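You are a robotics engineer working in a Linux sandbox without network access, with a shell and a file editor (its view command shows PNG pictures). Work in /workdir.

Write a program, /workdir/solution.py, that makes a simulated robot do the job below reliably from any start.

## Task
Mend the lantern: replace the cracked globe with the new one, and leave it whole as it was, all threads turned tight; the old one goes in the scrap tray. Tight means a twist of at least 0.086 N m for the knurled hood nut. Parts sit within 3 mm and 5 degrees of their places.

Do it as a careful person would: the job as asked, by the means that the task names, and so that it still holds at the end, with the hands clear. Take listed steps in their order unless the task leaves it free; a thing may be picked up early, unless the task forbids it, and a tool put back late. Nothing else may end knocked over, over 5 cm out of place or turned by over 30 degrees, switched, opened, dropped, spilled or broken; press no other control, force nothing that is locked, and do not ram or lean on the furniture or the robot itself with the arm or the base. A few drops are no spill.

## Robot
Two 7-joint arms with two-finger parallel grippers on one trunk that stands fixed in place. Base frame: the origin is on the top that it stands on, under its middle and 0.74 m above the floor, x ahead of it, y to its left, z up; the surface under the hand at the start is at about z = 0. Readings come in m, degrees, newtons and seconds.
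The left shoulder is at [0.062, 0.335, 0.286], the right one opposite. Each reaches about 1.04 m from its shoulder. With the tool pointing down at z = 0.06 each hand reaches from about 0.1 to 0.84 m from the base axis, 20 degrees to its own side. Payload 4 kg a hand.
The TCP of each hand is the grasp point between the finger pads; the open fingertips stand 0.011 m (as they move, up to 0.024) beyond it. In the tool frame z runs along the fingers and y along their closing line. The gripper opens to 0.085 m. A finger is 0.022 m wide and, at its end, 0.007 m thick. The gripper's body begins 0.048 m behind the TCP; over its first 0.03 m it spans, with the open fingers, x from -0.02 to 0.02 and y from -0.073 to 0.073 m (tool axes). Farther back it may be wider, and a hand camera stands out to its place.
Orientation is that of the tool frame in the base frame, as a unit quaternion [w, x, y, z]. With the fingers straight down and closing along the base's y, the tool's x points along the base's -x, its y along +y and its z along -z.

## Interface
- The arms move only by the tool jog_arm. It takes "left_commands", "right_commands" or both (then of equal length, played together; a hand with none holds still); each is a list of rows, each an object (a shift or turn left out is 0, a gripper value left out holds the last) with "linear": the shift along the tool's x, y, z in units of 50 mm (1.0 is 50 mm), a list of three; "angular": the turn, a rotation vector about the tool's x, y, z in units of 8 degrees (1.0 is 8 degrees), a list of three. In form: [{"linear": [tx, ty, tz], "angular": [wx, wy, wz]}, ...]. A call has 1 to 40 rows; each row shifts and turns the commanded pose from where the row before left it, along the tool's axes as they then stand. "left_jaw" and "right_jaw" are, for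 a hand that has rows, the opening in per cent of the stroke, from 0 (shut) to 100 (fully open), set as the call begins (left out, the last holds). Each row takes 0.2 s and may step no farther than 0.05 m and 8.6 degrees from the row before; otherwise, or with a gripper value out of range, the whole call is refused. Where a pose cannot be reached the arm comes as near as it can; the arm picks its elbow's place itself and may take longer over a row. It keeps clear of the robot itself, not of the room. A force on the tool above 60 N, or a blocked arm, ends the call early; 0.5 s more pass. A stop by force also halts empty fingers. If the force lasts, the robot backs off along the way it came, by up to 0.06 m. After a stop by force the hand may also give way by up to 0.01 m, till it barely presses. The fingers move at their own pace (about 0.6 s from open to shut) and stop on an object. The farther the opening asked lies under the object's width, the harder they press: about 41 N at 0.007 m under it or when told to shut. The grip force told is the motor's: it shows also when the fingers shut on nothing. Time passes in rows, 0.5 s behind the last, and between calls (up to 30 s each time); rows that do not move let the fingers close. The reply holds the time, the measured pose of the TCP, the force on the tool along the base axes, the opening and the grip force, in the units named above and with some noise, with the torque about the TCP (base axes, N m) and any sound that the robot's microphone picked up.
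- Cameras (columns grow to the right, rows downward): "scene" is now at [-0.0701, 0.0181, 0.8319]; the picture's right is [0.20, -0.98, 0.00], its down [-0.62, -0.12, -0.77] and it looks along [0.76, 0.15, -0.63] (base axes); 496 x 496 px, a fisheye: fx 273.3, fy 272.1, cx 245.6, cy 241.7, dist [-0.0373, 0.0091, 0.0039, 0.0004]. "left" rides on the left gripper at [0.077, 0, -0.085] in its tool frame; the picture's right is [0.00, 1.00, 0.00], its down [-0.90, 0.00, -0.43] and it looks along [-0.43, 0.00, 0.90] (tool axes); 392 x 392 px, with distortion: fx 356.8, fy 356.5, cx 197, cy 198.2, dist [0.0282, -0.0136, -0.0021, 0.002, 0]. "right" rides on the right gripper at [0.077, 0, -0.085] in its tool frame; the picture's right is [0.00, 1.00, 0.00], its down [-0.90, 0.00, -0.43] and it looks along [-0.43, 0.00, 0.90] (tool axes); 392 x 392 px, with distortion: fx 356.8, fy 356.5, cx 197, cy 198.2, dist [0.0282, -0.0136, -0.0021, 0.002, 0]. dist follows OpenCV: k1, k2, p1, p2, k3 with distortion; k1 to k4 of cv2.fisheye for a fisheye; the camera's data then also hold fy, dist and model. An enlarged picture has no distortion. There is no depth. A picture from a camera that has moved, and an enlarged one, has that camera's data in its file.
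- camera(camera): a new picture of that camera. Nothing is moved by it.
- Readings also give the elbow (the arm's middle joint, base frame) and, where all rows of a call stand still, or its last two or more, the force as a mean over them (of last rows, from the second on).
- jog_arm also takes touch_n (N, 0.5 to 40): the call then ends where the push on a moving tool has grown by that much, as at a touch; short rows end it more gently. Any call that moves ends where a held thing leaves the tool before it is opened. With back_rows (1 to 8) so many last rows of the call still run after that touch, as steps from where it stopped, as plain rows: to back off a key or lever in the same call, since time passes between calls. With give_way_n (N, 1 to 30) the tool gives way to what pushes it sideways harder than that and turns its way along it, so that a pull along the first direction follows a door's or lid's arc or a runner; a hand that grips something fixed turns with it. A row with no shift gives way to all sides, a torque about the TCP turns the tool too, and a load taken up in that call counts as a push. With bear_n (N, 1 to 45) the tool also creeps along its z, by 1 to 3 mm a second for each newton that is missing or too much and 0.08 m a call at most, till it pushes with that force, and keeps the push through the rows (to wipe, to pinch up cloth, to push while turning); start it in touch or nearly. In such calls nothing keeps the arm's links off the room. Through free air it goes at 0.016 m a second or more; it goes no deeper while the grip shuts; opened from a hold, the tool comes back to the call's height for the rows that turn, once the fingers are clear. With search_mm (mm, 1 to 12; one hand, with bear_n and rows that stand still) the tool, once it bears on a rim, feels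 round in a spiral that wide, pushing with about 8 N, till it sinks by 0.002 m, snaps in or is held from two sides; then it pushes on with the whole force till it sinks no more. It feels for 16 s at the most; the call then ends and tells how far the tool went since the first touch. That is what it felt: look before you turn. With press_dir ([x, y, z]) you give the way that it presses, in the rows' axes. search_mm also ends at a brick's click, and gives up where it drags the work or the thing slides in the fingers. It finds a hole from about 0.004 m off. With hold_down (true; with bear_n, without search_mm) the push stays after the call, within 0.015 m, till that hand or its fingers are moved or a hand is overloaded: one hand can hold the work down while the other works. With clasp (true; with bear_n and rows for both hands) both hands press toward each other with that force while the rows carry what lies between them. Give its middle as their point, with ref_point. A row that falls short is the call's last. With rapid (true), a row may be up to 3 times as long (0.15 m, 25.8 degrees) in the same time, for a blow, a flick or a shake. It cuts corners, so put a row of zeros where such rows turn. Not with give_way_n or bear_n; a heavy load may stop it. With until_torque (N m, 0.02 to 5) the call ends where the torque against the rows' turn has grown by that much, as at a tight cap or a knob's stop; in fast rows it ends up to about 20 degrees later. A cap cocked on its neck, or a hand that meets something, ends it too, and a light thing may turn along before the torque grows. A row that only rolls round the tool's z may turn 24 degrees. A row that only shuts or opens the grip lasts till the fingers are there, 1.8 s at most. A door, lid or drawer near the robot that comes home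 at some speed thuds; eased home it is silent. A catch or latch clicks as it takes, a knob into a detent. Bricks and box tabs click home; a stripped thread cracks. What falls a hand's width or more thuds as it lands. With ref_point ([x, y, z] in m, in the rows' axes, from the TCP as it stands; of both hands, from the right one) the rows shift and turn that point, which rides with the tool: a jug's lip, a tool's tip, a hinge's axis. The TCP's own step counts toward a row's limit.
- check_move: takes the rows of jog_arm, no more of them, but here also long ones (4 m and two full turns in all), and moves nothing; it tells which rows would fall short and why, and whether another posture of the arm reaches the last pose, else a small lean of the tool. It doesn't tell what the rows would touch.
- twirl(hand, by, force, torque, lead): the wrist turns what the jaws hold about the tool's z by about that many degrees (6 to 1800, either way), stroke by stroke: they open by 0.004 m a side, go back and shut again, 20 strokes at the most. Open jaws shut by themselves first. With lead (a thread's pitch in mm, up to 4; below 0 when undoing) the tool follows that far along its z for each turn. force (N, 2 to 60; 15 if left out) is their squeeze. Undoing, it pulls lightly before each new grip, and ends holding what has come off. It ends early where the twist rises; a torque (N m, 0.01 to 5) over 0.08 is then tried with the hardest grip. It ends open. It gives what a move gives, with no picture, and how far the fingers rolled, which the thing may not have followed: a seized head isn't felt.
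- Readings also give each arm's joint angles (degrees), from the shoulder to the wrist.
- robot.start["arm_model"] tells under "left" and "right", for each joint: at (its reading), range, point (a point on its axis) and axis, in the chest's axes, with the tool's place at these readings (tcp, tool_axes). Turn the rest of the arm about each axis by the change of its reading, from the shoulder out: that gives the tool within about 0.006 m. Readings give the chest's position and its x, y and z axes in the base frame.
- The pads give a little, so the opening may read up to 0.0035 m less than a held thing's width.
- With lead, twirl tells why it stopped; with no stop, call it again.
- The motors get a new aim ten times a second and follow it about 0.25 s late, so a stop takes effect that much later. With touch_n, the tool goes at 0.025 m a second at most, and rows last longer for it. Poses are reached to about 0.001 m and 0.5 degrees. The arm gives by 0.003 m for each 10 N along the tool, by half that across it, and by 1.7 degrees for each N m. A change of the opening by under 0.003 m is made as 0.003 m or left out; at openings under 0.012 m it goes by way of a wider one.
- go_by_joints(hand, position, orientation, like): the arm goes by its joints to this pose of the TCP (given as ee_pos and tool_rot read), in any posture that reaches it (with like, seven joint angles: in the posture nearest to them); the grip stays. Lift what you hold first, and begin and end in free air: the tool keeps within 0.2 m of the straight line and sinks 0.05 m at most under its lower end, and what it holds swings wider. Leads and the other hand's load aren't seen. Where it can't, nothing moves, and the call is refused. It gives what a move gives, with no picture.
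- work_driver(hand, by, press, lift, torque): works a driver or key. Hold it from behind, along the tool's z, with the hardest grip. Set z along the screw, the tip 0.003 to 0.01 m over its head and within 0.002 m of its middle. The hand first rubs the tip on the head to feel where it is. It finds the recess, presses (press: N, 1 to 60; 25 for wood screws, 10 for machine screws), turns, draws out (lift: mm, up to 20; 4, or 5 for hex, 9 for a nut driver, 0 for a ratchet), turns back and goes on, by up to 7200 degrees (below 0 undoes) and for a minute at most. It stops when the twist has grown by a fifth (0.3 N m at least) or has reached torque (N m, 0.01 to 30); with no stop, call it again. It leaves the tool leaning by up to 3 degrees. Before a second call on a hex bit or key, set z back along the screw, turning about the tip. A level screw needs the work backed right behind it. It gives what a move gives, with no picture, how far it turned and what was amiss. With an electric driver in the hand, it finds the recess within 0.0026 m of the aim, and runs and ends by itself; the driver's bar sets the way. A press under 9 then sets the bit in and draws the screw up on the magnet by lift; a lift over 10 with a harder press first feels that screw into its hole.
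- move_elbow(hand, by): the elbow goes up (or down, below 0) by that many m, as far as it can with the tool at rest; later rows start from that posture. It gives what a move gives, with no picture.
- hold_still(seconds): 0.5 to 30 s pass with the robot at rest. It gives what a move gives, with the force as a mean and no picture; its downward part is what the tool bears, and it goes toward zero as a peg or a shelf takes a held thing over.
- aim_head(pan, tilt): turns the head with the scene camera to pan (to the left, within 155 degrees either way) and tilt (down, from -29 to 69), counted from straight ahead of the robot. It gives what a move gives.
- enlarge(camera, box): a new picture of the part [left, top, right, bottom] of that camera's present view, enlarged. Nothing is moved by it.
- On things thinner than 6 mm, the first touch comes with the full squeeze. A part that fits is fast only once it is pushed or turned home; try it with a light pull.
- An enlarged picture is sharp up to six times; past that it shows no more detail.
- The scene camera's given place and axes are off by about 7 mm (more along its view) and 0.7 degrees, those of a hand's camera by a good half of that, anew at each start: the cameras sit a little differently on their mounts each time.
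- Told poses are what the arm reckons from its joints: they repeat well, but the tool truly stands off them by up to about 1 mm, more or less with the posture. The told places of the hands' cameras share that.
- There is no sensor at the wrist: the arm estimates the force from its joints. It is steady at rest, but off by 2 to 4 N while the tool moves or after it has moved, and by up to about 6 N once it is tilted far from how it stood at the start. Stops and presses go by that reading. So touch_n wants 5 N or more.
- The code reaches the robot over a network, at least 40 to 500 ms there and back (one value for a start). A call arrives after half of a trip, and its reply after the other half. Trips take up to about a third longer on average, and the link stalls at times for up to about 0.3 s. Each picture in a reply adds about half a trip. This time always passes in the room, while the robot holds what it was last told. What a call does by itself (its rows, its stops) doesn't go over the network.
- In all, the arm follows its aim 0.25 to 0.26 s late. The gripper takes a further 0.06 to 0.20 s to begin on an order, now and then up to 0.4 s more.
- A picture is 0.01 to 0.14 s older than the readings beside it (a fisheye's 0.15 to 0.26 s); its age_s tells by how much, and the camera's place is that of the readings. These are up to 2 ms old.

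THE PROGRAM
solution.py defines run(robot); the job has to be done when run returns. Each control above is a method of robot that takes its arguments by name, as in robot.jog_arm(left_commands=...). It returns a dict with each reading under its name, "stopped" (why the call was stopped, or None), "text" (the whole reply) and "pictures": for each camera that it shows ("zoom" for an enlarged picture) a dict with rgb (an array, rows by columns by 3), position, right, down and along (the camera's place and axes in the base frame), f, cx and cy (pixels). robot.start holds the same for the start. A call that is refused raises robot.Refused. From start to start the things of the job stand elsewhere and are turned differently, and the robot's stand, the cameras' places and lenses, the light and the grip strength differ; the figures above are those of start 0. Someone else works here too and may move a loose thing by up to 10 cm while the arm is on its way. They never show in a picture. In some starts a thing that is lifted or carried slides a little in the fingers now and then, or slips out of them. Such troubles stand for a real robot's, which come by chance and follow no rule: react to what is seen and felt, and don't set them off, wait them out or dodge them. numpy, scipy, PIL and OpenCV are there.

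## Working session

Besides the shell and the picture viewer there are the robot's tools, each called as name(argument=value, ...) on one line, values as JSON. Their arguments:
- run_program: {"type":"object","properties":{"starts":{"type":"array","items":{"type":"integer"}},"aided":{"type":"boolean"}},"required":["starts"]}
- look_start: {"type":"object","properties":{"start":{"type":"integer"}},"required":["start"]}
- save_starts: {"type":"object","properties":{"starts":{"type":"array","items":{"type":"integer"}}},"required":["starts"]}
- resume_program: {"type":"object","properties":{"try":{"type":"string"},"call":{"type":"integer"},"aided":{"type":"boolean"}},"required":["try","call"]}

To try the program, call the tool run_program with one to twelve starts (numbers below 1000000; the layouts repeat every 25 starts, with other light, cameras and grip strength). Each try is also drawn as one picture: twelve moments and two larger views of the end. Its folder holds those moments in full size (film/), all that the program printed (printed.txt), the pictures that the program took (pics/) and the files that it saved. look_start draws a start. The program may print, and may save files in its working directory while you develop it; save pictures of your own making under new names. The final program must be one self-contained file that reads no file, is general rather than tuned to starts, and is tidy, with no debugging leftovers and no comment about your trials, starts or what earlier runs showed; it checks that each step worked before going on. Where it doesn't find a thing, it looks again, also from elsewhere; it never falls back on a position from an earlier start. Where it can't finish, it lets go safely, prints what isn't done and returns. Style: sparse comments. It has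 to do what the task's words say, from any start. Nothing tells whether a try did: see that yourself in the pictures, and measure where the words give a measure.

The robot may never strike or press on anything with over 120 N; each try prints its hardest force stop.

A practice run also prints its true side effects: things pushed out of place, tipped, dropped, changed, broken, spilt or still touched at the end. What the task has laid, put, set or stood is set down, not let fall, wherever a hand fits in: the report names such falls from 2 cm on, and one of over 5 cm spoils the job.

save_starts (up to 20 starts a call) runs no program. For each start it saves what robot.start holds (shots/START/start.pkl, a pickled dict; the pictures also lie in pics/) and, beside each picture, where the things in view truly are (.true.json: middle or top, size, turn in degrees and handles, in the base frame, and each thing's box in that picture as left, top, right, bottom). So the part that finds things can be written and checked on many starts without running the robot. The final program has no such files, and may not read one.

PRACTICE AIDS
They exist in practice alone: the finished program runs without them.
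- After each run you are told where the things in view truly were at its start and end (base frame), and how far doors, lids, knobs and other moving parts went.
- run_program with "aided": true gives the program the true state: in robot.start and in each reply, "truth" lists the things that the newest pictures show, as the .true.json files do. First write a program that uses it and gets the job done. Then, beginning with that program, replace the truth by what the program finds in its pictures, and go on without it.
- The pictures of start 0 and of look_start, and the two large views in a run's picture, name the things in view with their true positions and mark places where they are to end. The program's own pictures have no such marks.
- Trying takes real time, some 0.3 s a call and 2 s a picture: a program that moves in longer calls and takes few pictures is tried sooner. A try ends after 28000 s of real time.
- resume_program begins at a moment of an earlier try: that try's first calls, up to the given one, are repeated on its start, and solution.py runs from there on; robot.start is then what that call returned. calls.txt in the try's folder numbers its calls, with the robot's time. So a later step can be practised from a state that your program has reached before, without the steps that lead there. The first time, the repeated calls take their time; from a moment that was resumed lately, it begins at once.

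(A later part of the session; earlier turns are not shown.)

```bash
cd /workdir && cat src/40_room.py src/50_arms.py; cat dev/hook.py dev/build.sh dev/lg.sh dev/show.py
```

```text
# ---------------------------------------------------------------- reach and clearance
# A pose is (x, y, z, turn, lean): the hand camera stands toward turn, and the fingers lean that way.

SHOULDER = {hand: np.array([0.062, 0.335 * side, 0.286]) for hand, side in SIDE.items()}
UPPER_ARM, FOREARM, HAND = 0.4208, 0.3143, 0.3095
FINGER_BALLS = [(0, y, z, 0.012) for y in (-0.048, 0.048) for z in (0.004, -0.02)]
HAND_BALLS = np.array(FINGER_BALLS + [(0, y, -0.065, 0.024) for y in (-0.05, 0, 0.05)]
                      + [(0.072, y, -0.105, 0.032) for y in (-0.012, 0.012)]
                      + [(0, 0, z, 0.046) for z in (-0.12, -0.18, -0.245, -0.31)])
ROBOT_POSTS = [(0.062, y, 0.052, 0.33) for y in (-0.335, 0.335)] + [(0, 0, 0.052, 0.12), (0.05, 0, 0.04, 0.12), (-0.035, 0, 0.04, 1)]
BLOCKED = 100.0
MAX_ROLL = 125


def tool_axes(poses):
    out, lean = unit(poses[..., 3]), np.radians(poses[..., 4:5])
    x, z = out * np.cos(lean) + UP * np.sin(lean), out * np.sin(lean) - UP * np.cos(lean)
    return np.stack([x, np.cross(z, x), z], -1)


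def shifted(poses, shift):
    poses = np.array(poses, float)
    poses[..., :3] += shift
    return poses


def drawn_back(poses, by):
    return shifted(poses, -by * tool_axes(poses)[..., 2])


def bearing(hand, points):
    d = points[..., :2] - SHOULDER[hand][:2]
    return np.degrees(np.arctan2(d[..., 1], d[..., 0]))


def make_poses(points, turn, lean):
    return np.stack(np.broadcast_arrays(points[..., 0], points[..., 1], points[..., 2], turn, lean), -1).astype(float)


def to_polar(hand, pose):
    way = bearing(hand, pose)
    return np.array([np.linalg.norm(pose[:2] - SHOULDER[hand][:2]), way, pose[2], wrap(pose[3] - way), pose[4]])


def from_polar(hand, polar):
    radius, way, z, roll, lean = np.moveaxis(polar, -1, 0)
    return make_poses(SHOULDER[hand] * [1, 1, 0] + radius[..., None] * unit(way) + z[..., None] * UP, way + roll, lean)


def arm_shape(hand, poses):
    """Balls (middle, radius) that cover the arm with its elbow up, and how much reach is to spare."""
    axes, tcp = tool_axes(poses), poses[..., :3]
    wrist = tcp - HAND * axes[..., 2]
    span = wrist - SHOULDER[hand]
    length = np.linalg.norm(span, axis=-1, keepdims=True)
    along = span / length
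    up = UP - along * along[..., 2:]
    up /= np.linalg.norm(up, axis=-1, keepdims=True) + 1e-9
    foot = (UPPER_ARM ** 2 - FOREARM ** 2 + length ** 2) / (2 * length)
    elbow = SHOULDER[hand] + foot * along + np.sqrt(np.maximum(UPPER_ARM ** 2 - foot ** 2, 0)) * up
    bend = np.degrees(np.arccos(((wrist - elbow) / FOREARM * axes[..., 2]).sum(-1).clip(-1, 1)))
    way = bearing(hand, poses)
    spare = np.min([0.729 - length[..., 0], length[..., 0] - 0.252, 0.003 * (112 - bend),
                    (span * unit(way)).sum(-1) - 0.1, 0.003 * (MAX_ROLL + 15 - np.abs(wrap(poses[..., 3] - way)))], 0)
    links = [wrist + t * (elbow - wrist) for t in (0.25, 0.5, 0.75, 1)] + [(elbow + SHOULDER[hand]) / 2]
    middles = np.concatenate([tcp[..., None, :] + HAND_BALLS[:, :3] @ np.swapaxes(axes, -1, -2), np.stack(links, -2)], -2)
    return middles, np.r_[HAND_BALLS[:, 3], [0.05] * len(links)], spare


class Room:
    """What stands on and round the table."""

    def __init__(self, table, leaflet, tray, burner, parts):
        self.table, self.leaflet, self.tray, self.burner, self.parts = table, leaflet, tray, burner, parts
        self.to_wall = table.axes[1] * np.sign(table.axes[1] @ leaflet.axes[1])
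        self.clutter = []

    def place_of(self, part):
        return at(self.burner.place, part.seat) if part.site == "lantern" and not part.astray else part.place

    def posts(self, skip):
        """Upright cylinders (x, y, radius, top) round everything but the things to skip."""
        posts = ROBOT_POSTS + self.clutter
        for part in [self.burner, *self.parts]:
            if part.site not in ("hand", "lost") and part not in skip and part.site not in skip:
                x, y, z = self.place_of(part)
                posts = posts + [(x, y, part.radius, z + part.height)] + [(x, y, 0.01, ROD_TOP)] * (part is self.burner)
        return np.array(posts)

    def distance(self, points, skip=()):
        u, v, z = np.moveaxis(self.leaflet.local(points), -1, 0)
        section = np.max([0.5 * z - 0.866 * (v + 0.0965), 0.987 * (v - 0.0965) + 0.16 * z, z - 0.265], 0)
        nearest = np.minimum(np.hypot(np.maximum(np.abs(u) - 0.21, 0), np.maximum(section, 0)) - 0.01,
                             TABLE_SIZE[1] / 2 - (points - self.table.middle) @ self.to_wall)
        if "tray" not in skip:
            outside = np.maximum(-self.tray.within(points, TRAY_SIZE), 0)
            nearest = np.minimum(nearest, np.hypot(outside, np.maximum(z - 0.025, 0)))
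        for x, y, radius, top in self.posts(skip):
            outside = np.maximum(np.hypot(points[..., 0] - x, points[..., 1] - y) - radius, 0)
            nearest = np.minimum(nearest, np.hypot(outside, np.maximum(z - top, 0)))
        return nearest

    def strain(self, hand, poses, load=None, skip=()):
        """What each pose costs: nothing with room and reach to spare, BLOCKED where either runs out."""
        middles, radii, spare = arm_shape(hand, poses)
        clear = (self.distance(middles, skip) - radii).min(-1)
        clear = np.minimum(clear, (middles[..., 2] - radii)[..., len(FINGER_BALLS):].min(-1) + 0.005)
        if load is not None:
            outline = np.r_[circle(load.radius, 0), circle(load.radius, load.height), [0 * UP]]
            outline = (poses[..., :3] - load.grasp(poses[..., 4].flat[0]) * UP)[..., None, :] + outline
            clear = np.minimum(clear, self.distance(outline, skip).min(-1))
        return ramp(clear, 0.06, 0) ** 2 + 0.5 * ramp(spare, 0.04, 0) ** 2 + BLOCKED * ((clear < 0.002) | (spare < 0))

    def path(self, hand, start, goal, load):
        """The easiest way between two poses: up, across, perhaps by a third pose, and down."""
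        a, b = to_polar(hand, start), to_polar(hand, goal)
        lifts = [np.array([0, 0, h, 0, 0]) for h in (0, 0.03, 0.07, 0.12, 0.18, 0.26)]
        between = [np.array([r, *((a + b) / 2)[1:2], z, *((a + b) / 2)[3:]])
                   for r in (0.3, 0.42, 0.54, 0.66) for z in (0.16, 0.26, 0.34, 0.42)]
        ups, downs = [a + h for h in lifts], [b + h for h in lifts]

        def length(p, q):
            return np.linalg.norm((q - p) * [1, np.radians(p[0] + q[0]) / 2, 1, 0.002, 0.004])

        def costs(firsts, seconds):
            legs = np.array([[np.linspace(p, q, 24)[1:] for q in seconds] for p in firsts])
            poses = from_polar(hand, legs)
            lengths = np.array([[length(p, q) for q in seconds] for p in firsts])
            strain = self.strain(hand, poses, load) + ramp(poses[..., 2], 0.2, 0.1) ** 2
            return lengths * (1 + 6 * strain.mean(-1))

        rise, sink = costs([a], ups)[0], costs(downs, [b])[:, 0]
        straight = rise[:, None] + costs(ups, downs) + sink
        detour = rise[:, None, None] + costs(ups, between)[:, :, None] + costs(between, downs) + sink + 0.03
        if straight.min() <= detour.min():
            i, k = np.unravel_index(straight.argmin(), straight.shape)
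            corners = [a, ups[i], downs[k], b]
        else:
            i, j, k = np.unravel_index(detour.argmin(), detour.shape)
            corners = [a, ups[i], between[j], downs[k], b]
        legs = [np.linspace(p, q, int(max(length(p, q) / 0.032, np.abs((q - p)[[1, 3, 4]]).sum() / 7.5)) + 2)[1:]
                for p, q in zip(corners, corners[1:]) if length(p, q) > 0]
        poses = from_polar(hand, np.concatenate(legs or [[b]]))
        blocked = self.strain(hand, poses, load) >= BLOCKED
        if blocked[np.linalg.norm(poses[:, :3] - start[:3], axis=1) > 0.05].any():
            raise Trouble("no clear way")
        return poses

    def hidden(self, points, eye):
        """Whether a known thing or an arm stands between the points and the eye."""
        rays = points[:, None] + np.linspace(0, 0.5, 25)[:, None] * (eye - points)[:, None]
        arms = np.linalg.norm(rays[..., None, :2] - FEET[:2, :2], axis=-1).min(-1) < 0.085
        return ((self.distance(rays) < 0.022) | arms).any(1)

    def note_clutter(self, view):
        """Whatever else stands on the table is kept clear of too."""
        other = off_table(table_tint(view))
        places = table_places(self.table, 0.02, 0.02)
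        places = places[places[:, 0] > 0]
        places = places[np.min([view.sample(other, places + z * UP) for z in (0.01, 0.04, 0.07)], 0) > 0.7]
        self.clutter = [(x, y, 0.015, 0.1) for x, y, _ in places[~self.hidden(places + 0.04 * UP, view.eye)]]


# ---------------------------------------------------------------- the arms and their cameras

PARKED, READY = (10, -10, 30, 100), (25, 10, 70, 100)


def tool_frame(readings, hand):
    return np.array(readings[hand + "_ee_pos"]), Rotation.from_quat(np.roll(readings[hand + "_tool_rot"], -1)).as_matrix()


def box_round(view, points):
    uv = view.pixels(points)
    side = min(np.ptp(uv, axis=0).max(), view.size[0])
    corner = np.clip((uv.min(0) + uv.max(0) - side) / 2, 0, view.size[0] - side)
    return [int(x) for x in (*corner, *(corner + side))]


class Arms:
    """One arm works at a time; the other stands upright, out of its way and out of the pictures."""

    def __init__(self, robot):
        self.robot, self.now = robot, robot.start
        self.hand = self.load = None
        self.first_views = {hand: View(robot.start["pictures"][hand]) for hand in SIDE}
        self.mounts = {}

    def do(self, control, **arguments):
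        try:
            reply = getattr(self.robot, control)(**arguments)
        except self.robot.Refused as refusal:
            raise Trouble(f"{control} was refused: {refusal}")
        if "left_ee_pos" in reply:
            self.now = reply
        return reply

    def reading(self, name):
        return self.now[f"{self.hand}_{name}"]

    def pose(self):
        tcp, axes = tool_frame(self.now, self.hand)
        return np.r_[tcp, np.degrees([np.arctan2(axes[0, 1], -axes[1, 1]), np.arctan2(axes[2, 0], -axes[2, 2])])]

    def posture(self, hand, joints):
        inward, shoulder, elbow, wrist = joints
        slopes = np.radians(np.cumsum(joints[1:]))
        way, links = -SIDE[hand] * inward, np.array([UPPER_ARM, FOREARM, HAND])
        tcp = SHOULDER[hand] + links @ np.sin(slopes) * unit(way) + links @ np.cos(slopes) * UP
        turn = Rotation.from_matrix(tool_axes(np.r_[tcp, way, 180 - sum(joints[1:])])).as_quat()
        reply = self.do("go_by_joints", hand=hand, position=tcp.tolist(), orientation=np.roll(turn, 1).tolist(),
                        like=[inward, shoulder, 0, elbow, 0, wrist, 0])
        if reply["stopped"]:
            raise Trouble(reply["stopped"])

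    def jog(self, rows, opening=None, **options):
        if opening is not None:
            options[self.hand + "_jaw"] = min(100.0, opening / 0.085 * 100)
        for i in range(0, len(rows), 40):
            stopped = self.do("jog_arm", **{self.hand + "_commands": rows[i:i + 40]}, **options)["stopped"]
            if stopped:
                return stopped

    def follow(self, poses, **options):
        """Moves through the poses; tells why it stopped, if it did."""
        tcp, axes = tool_frame(self.now, self.hand)
        rows = []
        for pose, turned in zip(poses, tool_axes(poses)):
            rows.append({"linear": ((pose[:3] - tcp) @ axes / 0.05).tolist(),
                         "angular": (Rotation.from_matrix(axes.T @ turned).as_rotvec(degrees=True) / 8).tolist()})
            tcp, axes = pose[:3], turned
        stopped = self.jog(rows, **options)
        if not stopped and "touch_n" not in options and np.linalg.norm(self.pose()[:3] - tcp) > 0.015:
            return "the arm fell short"
        return stopped

    def steps(self, start, goal, step):
        goal = np.r_[goal[:3], start[3] + wrap(goal[3] - start[3]), goal[4]]
        count = max(np.linalg.norm((goal - start)[:3]) / step, np.abs(goal - start)[3:].sum() / 7.5)
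        return np.linspace(start, goal, int(count) + 2)[1:]

    def move(self, goal, step=0.02, **options):
        stopped = self.follow(self.steps(self.pose(), goal, step), **options)
        if stopped:
            raise Trouble(stopped)

    def settle(self, goal, within=0.0006):
        for _ in range(3):
            if np.linalg.norm((self.pose() - goal)[:3]) > within or abs(wrap(self.pose()[3] - goal[3])) > 2:
                self.move(goal)

    def roll_to(self, turn):
        way = bearing(self.hand, self.pose())
        by = wrap(self.pose()[3] - way) - wrap(turn - way)
        count = int(abs(by) / 8) + 1
        stopped = self.jog([{"angular": [0.0, 0.0, by / count / 8]}] * count)
        if stopped:
            raise Trouble(stopped)

    def feel(self, goal, step, beyond=0.0):
        """Straight on to the goal, ready to stop at a touch; tells how far before the goal something is in the way."""
        way = (goal - self.pose())[:3]
        way /= np.linalg.norm(way)
        slow, end, touched = shifted(goal, -0.005 * way), shifted(goal, beyond * way), np.inf
        for _ in range(6):
            pose = self.pose()
            if (slow - pose)[:3] @ way > 0 and beyond:
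                poses = np.r_[self.steps(pose, slow, step), self.steps(slow, end, 0.00125)]
            else:
                poses = self.steps(pose, end, 0.00125 if beyond else step)
            stopped = self.follow(poses, touch_n=6)
            self.check_load()
            short = (goal - self.pose())[:3] @ way
            if not stopped or short < 0.0015 or abs(short - touched) < 0.0012:
                break
            touched = short
            self.move(shifted(self.pose(), -0.003 * way))
        return short

    def grip(self, opening):
        self.jog([{}] * 3, opening)

    def holds(self, part):
        return self.reading("grip_force") > 5 and -0.004 < self.reading("finger_gap") - part.width < 0.005

    def check_load(self):
        if self.load and not self.holds(self.load):
            raise Trouble(f"the {self.load.name} has slipped out")

    def look(self, points=None):
        """A picture from the working hand, enlarged round the points."""
        if points is None:
            pic = self.do("camera", camera=self.hand)["pictures"][self.hand]
        else:
            (tcp, axes), (first_tcp, first_axes) = (tool_frame(r, self.hand) for r in (self.now, self.robot.start))
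            box = box_round(self.first_views[self.hand], (points - tcp) @ axes @ first_axes.T + first_tcp)
            pic = self.do("enlarge", camera=self.hand, box=box)["pictures"]["zoom"]
        return View(pic, self.mounts.get(self.hand, np.zeros(6)))




# ================= development logging (not part of the solution)
import pickle, traceback, time as _time
LOG = open('log.txt', 'w'); SHOTS = []; TRUTH = {}
KEY = {'lantern burner': 'B', 'new globe': 'N', 'globe guard': 'G', 'lantern hood': 'H', 'knurled hood nut': 'K', 'cracked globe': 'O', 'scrap tray': 'T', 'lantern leaflet': 'F'}
def _f(x, n=4):
    if isinstance(x, Part): return x.name
    if isinstance(x, np.ndarray) and x.size < 8: return str(np.round(x, n).tolist())
    if isinstance(x, (float, np.floating)): return str(round(float(x), n))
    if isinstance(x, (list, tuple)):
        if len(x) and isinstance(x[0], Ring): return next((k for k in ('BASE', 'HOOD', 'NUT', 'GUARD', 'GLASS', 'SOOTY', 'ROD') if globals().get(k) is x), 'rings')
        return '(' + ', '.join(_f(y, n) for y in x[:8]) + ')'
    if isinstance(x, (str, int, bool, type(None), np.bool_, np.integer)): return str(x)
    return type(x).__name__
def log(*a): print(*a, file=LOG, flush=True)
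def _watch(cls, name, before=False):
    fn = getattr(cls, name)
    def wrapped(self, *a, **k):
        if before: log('>>', name, _f(a))
        out = fn(self, *a, **k)
        if not before: log('  =', name, _f(a), '->', _f(out))
        return out
    setattr(cls, name, wrapped)
for n in ('bring', 'pick', 'put', 'search', 'back_off', 'unscrew', 'fasten', 'check_scrap', 'use'):
    if hasattr(Job, n): _watch(Job, n, True)
for n in ('see', 'see_held', 'route', 'feel', 'stroke', 'confirm', 'inspect', 'tighten', 'search_from_head', 'regrip_nut'):
    if hasattr(Job, n): _watch(Job, n)
_find = find_rings
def find_rings(view, rings, places, *a, **k):
    out = _find(view, rings, places, *a, **k)
    log('   fit', _f(rings), _f(out[0]), 'share %.2f' % out[2])
    if SHOTS and SHOTS[-1]['pic'] is view.pic: SHOTS[-1].setdefault('fits', []).append((_f(rings), out[0], out[2], places.mean(0)))
    return out
_ft = find_tray
def find_tray(*a):
    out = _ft(*a); log('   TRAY %.2f' % out[0], _f(out[1].middle), out[1].angle); return out
_cal = calibrate
def calibrate(*a):
    out = _cal(*a); log('   CAL', _f(out)); return out
_do = Arms.do
def do(self, control, **k):
    reply = _do(self, control, **k); h = self.hand or 'left'; r = self.now
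    if control not in ('camera', 'enlarge'):
        rows = k.get(h + '_commands')
        extra = {a: b for a, b in k.items() if not a.endswith('_commands') and a not in ('position', 'orientation', 'like')}
        tail = [l[:150] for l in reply['text'].split('\n') if any(w in l for w in ('sound', 'heard', 'reach', 'short', 'stroke', 'stopped', 'rolled'))]
        pose = self.pose() if self.hand else np.zeros(5)
        elbow = np.linalg.norm(arm_shape(h, pose)[0][-2] - r[h + '_elbow']) if self.hand else 0
        log('%.1f' % r['time'], control[:5], len(rows or []), _f(list(extra.items()), 2) if extra else '', _f(pose[:3]), _f(pose[3:], 1), 'F', r[h + '_ft_force'], 'Tz', r[h + '_ft_torque'][2],
            'g', r[h + '_finger_gap'], r[h + '_grip_force'], 'j', [round(j) for j in r[h + '_joint angles']], 'el %.2f' % elbow, tail or '')
    else:
        pic = next(iter(reply['pictures'].values()))
        SHOTS.append(dict(pic=pic, cam=k['camera'], time=r['time'], truth=reply.get('truth'), mount=self.mounts.get(self.hand), pose=self.pose() if self.hand else None,
                          load=self.load and self.load.name, sites={p.name: p.site for p in self.parts}))
        log('  pic', len(SHOTS) - 1, k['camera'])
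    ch = []
    for t in reply.get('truth') or []:
        if 'centre' in t and 'size' in t and t['name'] in KEY:
            v = (tuple(t['centre']), t.get('yaw'), t.get('tilt'))
            if TRUTH.get(t['name']) != v and control in ('camera', 'enlarge'): TRUTH[t['name']] = v; ch.append(f"{KEY[t['name']]}{list(v[0])} y{v[1]} t{v[2]}")
    if ch: log('   TRUE', '; '.join(ch))
    return reply
Arms.do = do
_print = print
def print(*a, **k):
    _print(*a, **k)
    if 'file' not in k: _print('!!', *a, file=LOG, flush=True)
_run = run
def run(robot):
    try: _run(robot)
    except Exception:
        log(traceback.format_exc()); print(traceback.format_exc()[-500:])
    finally:
        pickle.dump(SHOTS, open('shots.pkl', 'wb'))
#!/bin/bash
cd /workdir; cat src/*.py > solution.py; [ "$1" = clean ] || cat dev/hook.py "$@" >> solution.py; python3 -c "import ast;ast.parse(open('solution.py').read())" && wc -l solution.py
#!/bin/bash
# compact log view: lg.sh run [sed range]
grep -v '^  pic\|^   fit\|= stroke\|>> use\|= regrip' /workdir/runs/$1/log.txt | sed -e 's/ j \[[^]]*\] el/ el/' -e 's/the commanded pose is.*//' -e 's/the force on the tool changed by as much as was asked/TOUCH/' -e 's/stopped in row/row/' -e 's/(\(left\|right\) hand)//' -e 's/(hand, [a-z]*), //' -e 's/, (force, 20), (lead, [-0-9.]*)//' -e 's/fingers rolled/rolled/' -e 's/jog_a /j/' -e 's/\[0\./[./g' -e 's/, 0\./ ./g' -e 's/, -0\./ -./g' -e 's/, / /g' | cut -c1-${3:-200} | sed -n "${2:-1,\$}p"
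import sys; sys.path.insert(0,'/workdir/dev')
from lib import *
run=sys.argv[1]; S=pickle.load(open(f'/workdir/runs/{run}/shots.pkl','rb')); ims=[]
for i in map(int,sys.argv[2:]):
    s=S[i]; v=View(s['pic'], s['mount'] if s['mount'] is not None and s['cam']!='scene' else np.zeros(6)); im=s['pic']['rgb'].copy()
    for name,place,share,_ in s.get('fits',[])[-1:]:
        if name in globals(): im=draw(v,globals()[name],place,im=im)
        cv2.putText(im,'%s %.2f'%(name,share),(5,45),0,0.6,(255,255,0),2)
    cv2.putText(im,str(i),(5,20),0,0.7,(255,255,0),2); ims.append(im)
sheet(ims,min(4,len(ims)),392)
```

```bash
cd /workdir && cat src/30_survey.py; cat dev/lib.py; ls runs | tail -20; grep -n '!!' runs/021_start201/log.txt | head -20
```

```text
# ---------------------------------------------------------------- the room, from the head camera

TABLE_SIZE = np.array([1.30, 0.85])
TRAY_SIZE, TRAY_FLOOR = np.array([0.15, 0.12]), 0.004
FEET = np.array([[0.062, 0.335, 0], [0.062, -0.335, 0], [0, 0, 0]])


class Frame:
    """A place on the table with a direction."""

    def __init__(self, middle, angle):
        self.middle, self.angle = at(middle, 0), angle
        self.axes = np.array([unit(angle), unit(angle + 90), UP])

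    def local(self, points):
        return (points - self.middle) @ self.axes.T

    def world(self, points):
        return np.asarray(points) @ self.axes + self.middle

    def within(self, points, size):
        """How far inside a rectangle of that size the points lie."""
        return (size / 2 - np.abs(self.local(points)[..., :2])).min(-1)


def best_rectangle(value, allowed, around, reach, size, band, step, angles):
    """The rectangle that has most of value(points) just within its edge and least just outside."""
    s = np.arange(-reach, reach, step)
    plane = np.stack([*np.meshgrid(s, s), np.zeros((len(s), len(s)))], -1)
    boxes = [tuple(int(side / step / 2) * 2 + 1 for side in size + grow) for grow in (-2 * band, 0, 2 * band)]
    areas = np.diff([np.prod(box) for box in boxes])
    best = (-np.inf, None)
    for angle in angles:
        points = Frame(around, angle).world(plane)
        image = value(points)
        sums = [cv2.boxFilter(image, -1, box, normalize=False, borderType=cv2.BORDER_REPLICATE) for box in boxes]
        score = (sums[1] - sums[0]) / areas[0] - (sums[2] - sums[1]) / areas[1] - ~allowed(points, angle)
        i = np.unravel_index(score.argmax(), score.shape)
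        if score[i] > best[0]:
            best = (score[i], Frame(points[i], angle))
    return best


def best_pattern(view, pattern, places, angles):
    """Where a pattern of (image, weight, points) fits best."""
    best = (-np.inf, None)
    for angle in angles if len(places) else ():
        turn = Frame((0, 0), angle)
        anchors = places - turn.world(pattern[0][2].mean(0)) * [1, 1, 0]
        score = sum(weight * view.sample(image, anchors[:, None] + turn.world(points)).mean(1)
                    for image, weight, points in pattern)
        if score.max() > best[0]:
            best = (score.max(), Frame(anchors[score.argmax()], angle))
    return best


def table_tint(view):
    """The picture's colours as measured against the table top in front of the robot."""
    return view.log - np.median(view.sample(view.log, grid(0.16, 0.01) + [0.2, 0, 0]), 0).astype(np.float32)


def off_table(tint):
    return ramp(np.hypot(blueness(tint), 0.5 * redness(tint)), 0.02, 0.08)


def find_table(view):
    tint = table_tint(view)
    top = 1 - ramp(np.abs(blueness(tint)) + 0.15 * darkness(tint), -0.05, 0.2)

    def value(points):
        return view.sample(top, points)

    def carries_robot(middles, angle):
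        turn = Frame((0, 0), angle)
        return np.all([turn.within(foot - middles, TABLE_SIZE) > 0.01 for foot in FEET], 0)

    _, rough = best_rectangle(value, carries_robot, (0.3, 0), 1.1, TABLE_SIZE, 0.09, 0.015, range(0, 180, 3))
    return best_rectangle(value, carries_robot, rough.middle, 0.75, TABLE_SIZE, 0.03, 0.005,
                          rough.angle + np.arange(-4, 5))


def table_places(table, step, border=0.0):
    u, v = (np.arange(border - side / 2, side / 2 - border, step) for side in TABLE_SIZE)
    return table.world(np.stack([*np.meshgrid(u, v), np.zeros((len(v), len(u)))], -1).reshape(-1, 3))


def on_page(points):
    """From across and up the leaflet's sloping page to the leaflet's frame."""
    u, v = np.asarray(points, float)[:, :2].T
    return np.stack([u, 0.5 * v - 0.0965, 0.866 * v], -1)


def colour_maps(view):
    tint = table_tint(view)
    red = ramp(redness(tint), 0.25, 0.5)
    return red, ramp(darkness(tint), 0.45, 0.9) * (1 - red), ramp(blueness(tint), 0.02, 0.08) * ramp(darkness(tint), 0.5, 0.2)


def find_leaflet(view, table):
    red, dark, paper = colour_maps(view)
    disc = [0.125, 0.066, 0]
    margin = list(itertools.product((-0.203, -0.095, 0.04, 0.203), (0.008, 0.06, 0.1, 0.2, 0.295)))
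    beyond = [(u, -0.01) for u in np.linspace(-0.2, 0.2, 9)] + list(itertools.product((-0.222, 0.222), (0.01, 0.04)))
    pattern = [(red, 1, on_page(circle(0.026, 0) + disc)), (dark, 1, on_page(circle(0.048, 0) + disc)),
               (red, 1, on_page([(-0.028, 0.108), (0.154, 0.234), (-0.16, 0.022)])),
               (dark, 1, on_page([(-0.03, 0.024), (-0.155, 0.163)])),
               (paper, 2, on_page(margin)), (paper, -2, on_page(beyond))]
    places = table_places(table, 0.005)
    places = places[view.sample(red, places + 0.057 * UP) > 0.3]
    score, leaflet = best_pattern(view, pattern, places, range(0, 360, 2))
    return score / 6, leaflet


def find_lantern(view, table):
    red, dark, _ = colour_maps(view)
    tint = table_tint(view)
    green = ramp(-redness(tint), 0.04, 0.1) * ramp(darkness(tint), 0.2, 0.4)
    front = unit(np.linspace(-50, 50, 5))
    pattern = [(red, 2, circle(0.034, 0.147, 12)), (red, -1, circle(0.056, 0.143, 12)),
               (dark, 1, 0.053 * front + 0.007 * UP), (green, 1, 0.046 * front + 0.035 * UP)]
    places = table_places(table, 0.004)
    places = places[view.sample(red, places + 0.147 * UP) > 0.1]
    score, lantern = best_pattern(view, pattern, places, range(90, 271, 15))
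    return score / 4, lantern


def find_tray(view, table):
    tint = table_tint(view)
    steel = ramp(blueness(tint), 0.03, 0.1) * ramp(darkness(tint), -0.2, 0.2)

    def value(points):
        return view.sample(steel, points + 0.02 * UP)

    def free(middles, angle):
        apart = np.linalg.norm(middles[..., None, :] - FEET, axis=-1).min(-1) > 0.11
        return apart & (table.within(middles, TABLE_SIZE) > 0.04)

    return best_rectangle(value, free, table.middle, 0.8, TRAY_SIZE, 0.025, 0.005, range(0, 180, 6))


import sys, pickle, glob, time, re
sys.path.insert(0,'/workdir/dev'); import geo
exec(''.join(open(f).read() for f in sorted(glob.glob('/workdir/src/[1234]*.py'))))
from PIL import Image
np.set_printoptions(suppress=True, linewidth=170)
def draw(view, rings, place, axis=UP, im=None):
    im=view.pic['rgb'].copy() if im is None else im
    tilt=Rotation.from_rotvec(np.cross(UP,axis))
    for r in rings:
        for u in view.pixels(place+tilt.apply(r.radius*r.spokes(view,place)+r.height*UP)):
            cv2.circle(im,tuple((u*8).round().astype(int)),7,(0,255,255) ,-1,cv2.LINE_AA,3)
    return im
def sheet(ims, cols, size=300, out='/workdir/pics/m.png'):
    ims=[cv2.resize(i,(size,size),interpolation=cv2.INTER_AREA) for i in ims]
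    while len(ims)%cols: ims.append(ims[0]*0)
    Image.fromarray(np.vstack([np.hstack(ims[i:i+cols]) for i in range(0,len(ims),cols)])).save(out)
def ringbias(view, rings, place):
    o=[]
    for r in rings:
        e=trace(view,[r],place,Rotation.identity(),0.0015); g=-edge_gaps(view,e,place,Rotation.identity())
        k=e[3]>0.5; o.append('%+.2f(%.1f)'%(np.median(g[k])*1000 if k.any() else 9, k.mean()))
    return ' '.join(o)
016_start121
016_start122
017_start0
018_start0
019_start0
019_start1
019_start21
019_start8
020_start0
020_start1
020_start11
020_start8
021_start201
021_start206
021_start207
021_start208
021_start211
021_start212
021_start221
021_start222
282:!! trying again: the new globe is not between the fingers
300:!! trying again: the new globe is not between the fingers
318:!! trying again: the new globe is not between the fingers
335:!! trying again: the new globe is not between the fingers
352:!! trying again: the new globe is not between the fingers
369:!! trying again: the new globe is not between the fingers
386:!! trying again: the new globe is not between the fingers
404:!! trying again: the new globe is not between the fingers
421:!! giving up: the new globe is not between the fingers
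425:!! not done: the nut is not in its place at the lantern
426:!! not done: the hood is not in its place at the lantern
427:!! not done: the guard is not in its place at the lantern
428:!! not done: the new globe is not in its place at the lantern
429:!! not done: the nut has not been turned tight
```

View /workdir/pics/m.png

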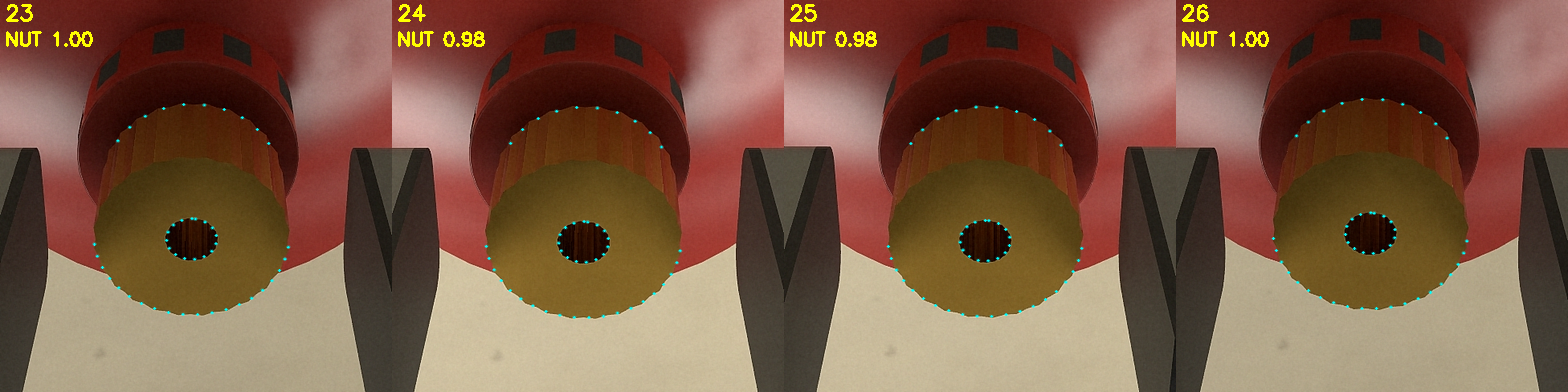

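```bash
cd /workdir && dev/lg.sh 021_start222 30,110 230
```

```text
66.8 j6  [.6812 -.123 .1871] [-106.0 -.2] F [3.4 -1.5 .8] Tz -0.14 g 0.039 0.2 el 0.05 
   TRUE B[.682 -.123 .089] y-158.0 t0; G[.682 -.123 .11] y-158.0 t0; H[.682 -.123 .155] y-158.0 t0; K[.682 -.123 .175] y-129.0 t0; O[.682 -.123 .109] y-158.0 t0
  = see (NUT [.6812 -.123 .1591] .005 xyz) -> [.6816 -.1224 .1675]
68.4 j1  [.6813 -.1226 .1962] [-106.3 .3] F [.4 .7 -.6] Tz -0.07 g 0.039 0.1 el 0.05 
81.9 twirl 0 ((by -240.0)) [.6815 -.123 .1968] [133.8 -.1] F [.7 .0 -1.0] Tz -0.14 g 0.0381 0.1 el 0.03 ['rolled: -240.0' 'strokes: 2']
88.7 j30  [.6815 -.1235 .1969] [-106.3 -.0] F [1.7 .9 1.2] Tz -0.14 g 0.0381 0.3 el 0.04 
   TRUE K[.682 -.123 .176] y111.0 t0
  = see (NUT [.6815 -.1235 .1689] .005 xyz) -> [.6818 -.1227 .1689]
90.4 j1  [.6815 -.1222 .1971] [-106.1 -.0] F [1.9 .8 -1.0] Tz -0.05 g 0.0381 0.0 el 0.04 
103.9 twirl 0 ((by -240.0)) [.6817 -.1233 .1975] [134.2 -.1] F [3.0 -.4 -.2] Tz -0.06 g 0.0403 0.1 el 0.04 ['rolled: -240.0' 'strokes: 2']
110.9 j31  [.6815 -.123 .1979] [-106.1 -.1] F [1.2 -1.1 -1.1] Tz -0.07 g 0.0403 0.0 el 0.04 
   TRUE K[.682 -.123 .176] y-10.0 t0
  = see (NUT [.6815 -.123 .1699] .005 xyz) -> [.6817 -.1229 .1691]
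112.6 j1  [.6825 -.1226 .1974] [-105.8 -.0] F [1.3 1.4 -.1] Tz -0.07 g 0.0403 0.1 el 0.04 
113.6 j1  [.6813 -.1232 .1964] [-106.0 -.0] F [.7 .2 -.6] Tz -0.03 g 0.0403 0.0 el 0.04 
114.7 j1  [.6824 -.1235 .1976] [-106.0 .4] F [2.3 1.3 -1.3] Tz -0.04 g 0.0403 0.0 el 0.04 
128.3 twirl 0 ((by -240.0)) [.6811 -.1224 .1979] [134.0 -.3] F [2.4 .8 -1.3] Tz 0.03 g 0.0406 0.0 el 0.04 ['rolled: -240.0' 'strokes: 2']
135.3 j31  [.6809 -.1219 .1976] [-106.1 .3] F [.2 .8 .5] Tz -0.08 g 0.0406 0.1 el 0.04 
   TRUE K[.682 -.123 .177] y-129.0 t0
  = see (NUT [.6809 -.1219 .1696] .005 xyz) -> [.6815 -.1227 .1698]
137.0 j1  [.682 -.1234 .1985] [-105.8 -.2] F [2.4 -1.2 -.4] Tz -0.05 g 0.0406 0.1 el 0.04 
138.1 j1  [.681 -.1221 .1975] [-106.0 .0] F [1.3 -.8 -1.7] Tz -0.06 g 0.0406 0.2 el 0.04 
139.1 j1  [.6822 -.1231 .1984] [-106.4 -.2] F [.8 .0 .0] Tz -0.09 g 0.0406 0.1 el 0.04 
152.7 twirl 0 ((by -240.0)) [.6815 -.123 .1989] [133.6 .0] F [.9 -1.9 .1] Tz -0.05 g 0.0381 0.1 el 0.04 ['rolled: -240.0' 'strokes: 2']
159.5 j30  [.6816 -.1228 .1985] [-106.0 -.1] F [.7 2.1 -.2] Tz 0.06 g 0.0381 0.1 el 0.04 
   TRUE K[.682 -.123 .178] y111.0 t0
  = see (NUT [.6816 -.1228 .1705] .005 xyz) -> [.6817 -.1226 .1705]
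173.8 twirl 0 ((by -240.0)) [.682 -.1232 .1999] [134.4 .0] F [1.8 -.5 -1.5] Tz -0.06 g 0.0403 0.1 el 0.04 ['rolled: -240.0' 'strokes: 2']
180.8 j31  [.6818 -.123 .1999] [-106.1 .1] F [.9 -.1 1.4] Tz 0.06 g 0.0403 0.1 el 0.04 
   TRUE K[.682 -.123 .178] y-10.0 t0
  = see (NUT [.6818 -.123 .1719] .005 xyz) -> [.6816 -.1228 .1714]
195.0 twirl 0 ((by -240.0)) [.6815 -.1226 .2009] [133.7 .2] F [2.7 .6 .3] Tz -0.19 g 0.0406 0.1 el 0.04 ['rolled: -240.0' 'strokes: 2']
201.8 j30  [.6818 -.122 .2005] [-105.7 -.0] F [.4 .5 .7] Tz -0.15 g 0.0406 0.2 el 0.03 
   TRUE K[.682 -.123 .179] y-129.0 t0
  = see (NUT [.6818 -.122 .1725] .005 xyz) -> [.6818 -.1229 .1721]
203.5 j1  [.6813 -.1238 .2007] [-106.0 -.1] F [1.2 .0 -1.2] Tz -0.03 g 0.0406 0.1 el 0.03 
204.5 j1  [.6814 -.1224 .1994] [-106.0 -.1] F [.8 -.5 -.1] Tz -0.03 g 0.0406 0.1 el 0.03 
205.6 j1  [.6823 -.1234 .2001] [-106.5 -.1] F [.7 .3 .0] Tz 0.01 g 0.0406 0.1 el 0.03 
219.1 twirl 0 ((by -240.0)) [.6815 -.1225 .2011] [133.5 .0] F [.5 1.8 .0] Tz 0.07 g 0.0381 0.2 el 0.04 ['rolled: -240.0' 'strokes: 2']
225.9 j30  [.6814 -.1223 .2015] [-106.0 -.0] F [2.4 -1.4 -1.1] Tz -0.01 g 0.0381 0.1 el 0.04 
   TRUE K[.682 -.123 .18] y111.0 t0
  = see (NUT [.6814 -.1223 .1735] .005 xyz) -> [.6817 -.1227 .1727]
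227.6 j1  [.6815 -.1238 .2006] [-106.3 .1] F [1.0 .8 -.8] Tz -0.08 g 0.0381 0.0 el 0.03 
228.6 j1  [.6819 -.122 .2009] [-106.1 .1] F [1.0 .2 -2.1] Tz -0.08 g 0.0381 0.0 el 0.03 
229.7 j1  [.6819 -.1221 .2009] [-106.1 .1] F [1.1 .3 -2.0] Tz -0.07 g 0.0381 0.1 el 0.03 
243.2 twirl 0 ((by -240.0)) [.6816 -.1226 .2011] [134.2 .2] F [2.1 -.5 -1.2] Tz -0.07 g 0.0403 0.1 el 0.04 ['rolled: -240.0' 'strokes: 2']
250.3 j31  [.6812 -.1227 .2013] [-106.1 -.2] F [2.2 -.2 -.2] Tz -0.23 g 0.0403 0.0 el 0.03 
   TRUE K[.682 -.123 .18] y-10.0 t0
  = see (NUT [.6812 -.1227 .1733] .005 xyz) -> [.6818 -.1227 .1733]
252.0 j1  [.6823 -.1228 .2015] [-106.0 .3] F [2.8 .4 .0] Tz -0.19 g 0.0403 0.1 el 0.03 
266.0 twirl 0 ((by -240.0)) [.6818 -.1231 .202] [134.1 -.2] F [1.3 -.7 .8] Tz 0.06 g 0.0406 0.1 el 0.04 ['rolled: -240.0' 'strokes: 2']
273.1 j31  [.6812 -.1226 .2017] [-106.3 -.0] F [.6 .0 .5] Tz -0.06 g 0.0406 0.1 el 0.04 
   TRUE G[.683 -.123 .11] y-158.0 t0; H[.683 -.123 .155] y-158.0 t0; K[.682 -.123 .181] y-129.0 t0
  = see (NUT [.6812 -.1226 .1737] .005 xyz) -> [.6818 -.1227 .1739]
274.7 j1  [.6826 -.1228 .2025] [-106.3 -.0] F [.6 -.1 -1.1] Tz -0.01 g 0.0406 0.0 el 0.03 
276.5 j1  [.6815 -.1229 .2018] [-105.8 .1] F [1.0 .3 -.8] Tz -0.01 g 0.0406 0.0 el 0.03 
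298.8 twirl 0 ((by -240.0)) [.6839 -.1211 .2027] [132.7 -.2] F [1.7 -1.0 -.1] Tz -0.08 g 0.0384 0.0 el 0.04 ['rolled: -240.0' 'strokes: 3']
305.6 j30  [.6839 -.1212 .2028] [-106.0 .1] F [-0.1 1.8 -.8] Tz -0.01 g 0.0384 0.1 el 0.03 
   TRUE B[.683 -.121 .089] y78.0 t0; G[.684 -.121 .11] y77.0 t0; H[.683 -.121 .155] y77.0 t0; K[.683 -.121 .181] y108.0 t0; O[.682 -.121 .109] y74.0 t0
  = see (NUT [.6839 -.1212 .1748] .005 xyz) -> [.6835 -.1207 .1742]
307.5 j1  [.6829 -.1204 .202] [-105.8 .1] F [-0.2 1.1 .0] Tz -0.05 g 0.0381 0.2 el 0.03 
308.6 j1  [.6841 -.1209 .2018] [-106.4 .3] F [.2 -.1 1.2] Tz -0.08 g 0.0381 0.1 el 0.03 
309.7 j1  [.6833 -.1212 .2031] [-106.0 -.3] F [1.0 -1.3 -.1] Tz -0.02 g 0.0381 0.0 el 0.03 
331.3 twirl 0 ((by -240.0)) [.6847 -.121 .203] [132.8 .2] F [1.2 .1 1.4] Tz -0.03 g 0.0403 0.1 el 0.04 ['rolled: -240.0' 'strokes: 3']
338.1 j30  [.685 -.1207 .2026] [-106.1 -.2] F [.5 .7 -.2] Tz 0.16 g 0.04 0.1 el 0.03 
   TRUE B[.685 -.121 .089] y-57.0 t0; G[.684 -.12 .11] y-58.0 t0; H[.685 -.122 .155] y-58.0 t0; K[.685 -.121 .181] y-26.0 t0; O[.684 -.121 .109] y-65.0 t0
  = see (NUT [.685 -.1207 .1746] .005 xyz) -> [.6845 -.1209 .1739]
339.8 j1  [.6835 -.1206 .2025] [-105.9 .3] F [1.1 1.1 -2.2] Tz 0.22 g 0.04 0.1 el 0.03 
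340.9 j1  [.6846 -.1217 .2019] [-105.9 -.3] F [.8 1.0 -.8] Tz 0.17 g 0.0403 0.0 el 0.03 
342.1 j1  [.6847 -.1207 .2018] [-106.4 .3] F [2.7 .4 2.3] Tz 0.02 g 0.04 0.1 el 0.03 
363.6 twirl 0 ((by -240.0)) [.6854 -.1212 .2021] [132.0 -.3] F [1.6 1.0 .3] Tz -0.06 g 0.0403 0.0 el 0.04 ['rolled: -240.0' 'strokes: 3']
370.6 j30  [.6846 -.1214 .2025] [-106.3 .1] F [2.4 .9 .3] Tz -0.09 g 0.0403 0.1 el 0.03 
   TRUE B[.685 -.121 .089] y167.0 t0; G[.686 -.121 .11] y166.0 t0; H[.685 -.121 .155] y165.0 t0; K[.685 -.121 .181] y-162.0 t0; O[.686 -.121 .109] y155.0 t0
  = see (NUT [.6846 -.1214 .1745] .005 xyz) -> [.6852 -.121 .174]
372.2 j1  [.6859 -.1204 .2009] [-106.1 .3] F [.8 .8 .3] Tz -0.2 g 0.04 0.0 el 0.03 
373.3 j1  [.685 -.1213 .2028] [-106.1 -.4] F [.5 .6 -1.6] Tz -0.21 g 0.04 0.1 el 0.03 
374.4 j1  [.6852 -.1214 .2023] [-105.6 .1] F [.7 -1.4 .3] Tz -0.22 g 0.04 0.1 el 0.03 
395.6 twirl 0 ((by -240.0)) [.6854 -.1221 .2021] [133.3 -.1] F [-0.1 .2 -1.4] Tz -0.09 g 0.0403 0.0 el 0.04 ['rolled: -240.0' 'strokes: 3']
402.4 j30  [.6856 -.1221 .2026] [-106.3 .3] F [1.4 -.2 -1.2] Tz 0.02 g 0.0403 0.0 el 0.03 
   TRUE B[.685 -.122 .089] y33.0 t0; G[.686 -.123 .11] y32.0 t0; H[.685 -.123 .155] y31.0 t0; K[.685 -.122 .181] y64.0 t0; O[.685 -.123 .109] y16.0 t0
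  = see (NUT [.6856 -.1221 .1746] .005 xyz) -> [.6854 -.1226 .174]
```

```bash
cd /workdir && sed -n 262,302p runs/021_start201/log.txt | cut -c1-220; echo ......; grep -n '!!' runs/021_start206/log.txt | head -3; grep -n '!!' runs/021_start2{07,08,11,12,21}/log.txt
```

```text
   TRUE O[0.256, -0.372, 0.037] y-101.0 t0
   fit SOOTY [0.2556, -0.3721, 0.004] share 0.80
  = see (SOOTY, [0.2552, -0.3716, 0.004], 0.008) -> [0.2556, -0.3721, 0.004]
>> bring (new globe, lantern)
  = route (new globe, lantern) -> (left, -30, table, [0.2837, -0.1386, 0.0])
>> pick (new globe, left, -30)
>> use (left)
374.4 jog_a 32 ((left_jaw, 100.0)) [0.2214, 0.3829, 0.1079] [16.8, -29.9] F [-0.6, -0.8, 0.4] Tz -0.27 g 0.0847 0.1 j [-14, 27, 6, 128, -2, 55, 4] el 0.01 
  pic 42 left
   fit GLASS [0.1896, 0.3671, 0.0] share 0.93
  = see (GLASS, [0.1849, 0.3725, 0.0], 0.035) -> [0.1896, 0.3671, 0.0]
375.9 jog_a 1  [0.2231, 0.3777, 0.1077] [16.6, -29.7] F [0.0, -0.2, 1.9] Tz -0.25 g 0.0847 0.0 j [-13, 27, 5, 128, -2, 55, 3] el 0.01 
379.7 jog_a 15 ((touch_n, 6)) [0.1894, 0.3675, 0.0471] [17.2, -30.5] F [-1.2, 0.4, 0.1] Tz -0.12 g 0.0847 0.1 j [-14, 36, 4, 136, -4, 38, 4] el 0.01 
  = feel ([0.1896, 0.3671, 0.047, 16.9658, -30.0], 0.005) -> 0.0001
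  pic 43 left
   fit GLASS [0.1832, 0.3628, 0.0] share 0.22
  = see (GLASS, [0.1896, 0.3671, 0.0], 0.005) -> None
>> back_off ()
381.4 jog_a 3 ((left_jaw, 100.0)) [0.1901, 0.3672, 0.0468] [17.2, -30.4] F [-1.2, -0.2, 0.4] Tz -0.15 g 0.0847 0.0 j [-14, 36, 4, 136, -4, 38, 4] el 0.01 
383.4 jog_a 6  [0.2232, 0.378, 0.1081] [17.4, -30.2] F [-2.1, -1.6, 0.1] Tz -0.16 g 0.0847 0.0 j [-13, 27, 6, 128, -2, 56, 3] el 0.01 
!! trying again: the new globe is not between the fingers
>> bring (new globe, lantern)
  = route (new globe, lantern) -> (left, -30, table, [0.2837, -0.1386, 0.0])
>> pick (new globe, left, -30)
>> use (left)
384.6 jog_a 1 ((left_jaw, 100.0)) [0.2239, 0.3755, 0.1068] [14.1, -30.2] F [-0.4, -0.5, 0.0] Tz -0.16 g 0.0847 0.1 j [-12, 27, 5, 128, -1, 55, 4] el 0.01 
  pic 44 left
   fit GLASS [0.1893, 0.3677, 0.0] share 0.93
  = see (GLASS, [0.1896, 0.3671, 0.0], 0.035) -> [0.1893, 0.3677, 0.0]
386.0 jog_a 1  [0.2226, 0.3767, 0.1079] [14.2, -30.1] F [-1.4, -0.6, 0.2] Tz -0.14 g 0.0847 0.1 j [-12, 27, 5, 128, -1, 55, 3] el 0.01 
389.6 jog_a 14 ((touch_n, 6)) [0.1892, 0.3676, 0.047] [14.2, -29.8] F [-1.6, 1.2, -0.4] Tz -0.04 g 0.0847 0.1 j [-13, 36, 4, 136, -2, 38, 5] el 0.01 
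  = feel ([0.1893, 0.3677, 0.047, 14.1449, -30.0], 0.005) -> -0.0001
  pic 45 left
   fit GLASS [0.1844, 0.3643, 0.0] share 0.26
  = see (GLASS, [0.1893, 0.3677, 0.0], 0.005) -> None
>> back_off ()
391.4 jog_a 3 ((left_jaw, 100.0)) [0.1894, 0.3676, 0.0473] [14.2, -29.8] F [-1.6, 1.1, -0.4] Tz -0.04 g 0.0847 0.1 j [-13, 36, 4, 137, -2, 38, 5] el 0.01 
393.4 jog_a 6  [0.2231, 0.3756, 0.1084] [14.2, -29.6] F [-0.6, -1.2, -0.5] Tz -0.2 g 0.0847 0.0 j [-11, 26, 5, 128, -1, 55, 3] el 0.01 
!! trying again: the new globe is not between the fingers
>> bring (new globe, lantern)
  = route (new globe, lantern) -> (left, -30, table, [0.2837, -0.1386, 0.0])
......
326:!! trying again: the cracked globe is not where it was
347:!! trying again: the cracked globe is not where it was
368:!! trying again: the cracked globe is not where it was
runs/021_start207/log.txt:278:!! trying again: the cracked globe is not where it was
runs/021_start207/log.txt:299:!! trying again: the new globe is not where it was
runs/021_start208/log.txt:268:!! trying again: stopped in row 5 (left hand): the held thing left the tool; the commanded pose is now the measured one
runs/021_start208/log.txt:471:!! trying again: stopped in row 5 (left hand): the held thing left the tool; the commanded pose is now the measured one
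runs/021_start211/log.txt:163:!! trying again: stopped in row 11 (right hand): the held thing left the tool; the commanded pose is now the measured one
runs/021_start211/log.txt:296:!! trying again: the cracked globe is not where it was
runs/021_start212/log.txt:270:!! trying again: the cracked globe is not where it was
runs/021_start212/log.txt:547:!! trying again: the nut is not between the fingers
```

```bash
cd /workdir && for r in 206:326 207:278 207:299 211:296 212:270 212:547; do n=${r%:*}; l=${r#*:}; echo "== $r"; sed -n "$((l-9)),$((l-1))p" runs/021_start$n/log.txt | grep 'pic\|fit\|TRUE\|see' | cut -c1-200; done; python3 dev/show.py 021_start201 42 43 44 45
```

```text
== 206:326
  pic 47 left
   fit SOOTY [0.3725, 0.2992, 0.0] share 0.27
  = see (SOOTY, [0.3781, 0.307, 0.0], 0.035) -> None
== 207:278
  pic 41 left
   TRUE O[0.182, -0.021, 0.037] y71.0 t0
   fit SOOTY [0.181, -0.02, 0.004] share 0.37
  = see (SOOTY, [0.1798, -0.0196, 0.004], 0.008) -> None
== 207:299
  pic 44 left
   TRUE N[0.871, -0.142, 0.033] y170.0 t0
   fit GLASS [0.8807, -0.0981, 0.0] share 0.16
  = see (GLASS, [0.9068, -0.0996, 0.0], 0.035) -> None
== 211:296
  pic 44 right
   TRUE O[0.323, -0.321, 0.037] y-66.0 t0
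   fit SOOTY [0.3235, -0.3209, 0.004] share 0.39
  = see (SOOTY, [0.3251, -0.3206, 0.004], 0.008) -> None
== 212:270
  pic 41 left
   TRUE O[0.174, -0.018, 0.037] y-138.0 t0
   fit SOOTY [0.1729, -0.0182, 0.004] share 0.37
  = see (SOOTY, [0.1727, -0.0173, 0.004], 0.008) -> None
== 212:547
  pic 77 left
   TRUE K[0.682, 0.145, 0.176] y9.0 t0
   fit NUT [0.6844, 0.1401, 0.1618] share 0.32
  = see (NUT, [0.6819, 0.1448, 0.1589], 0.005, xyz) -> None
```

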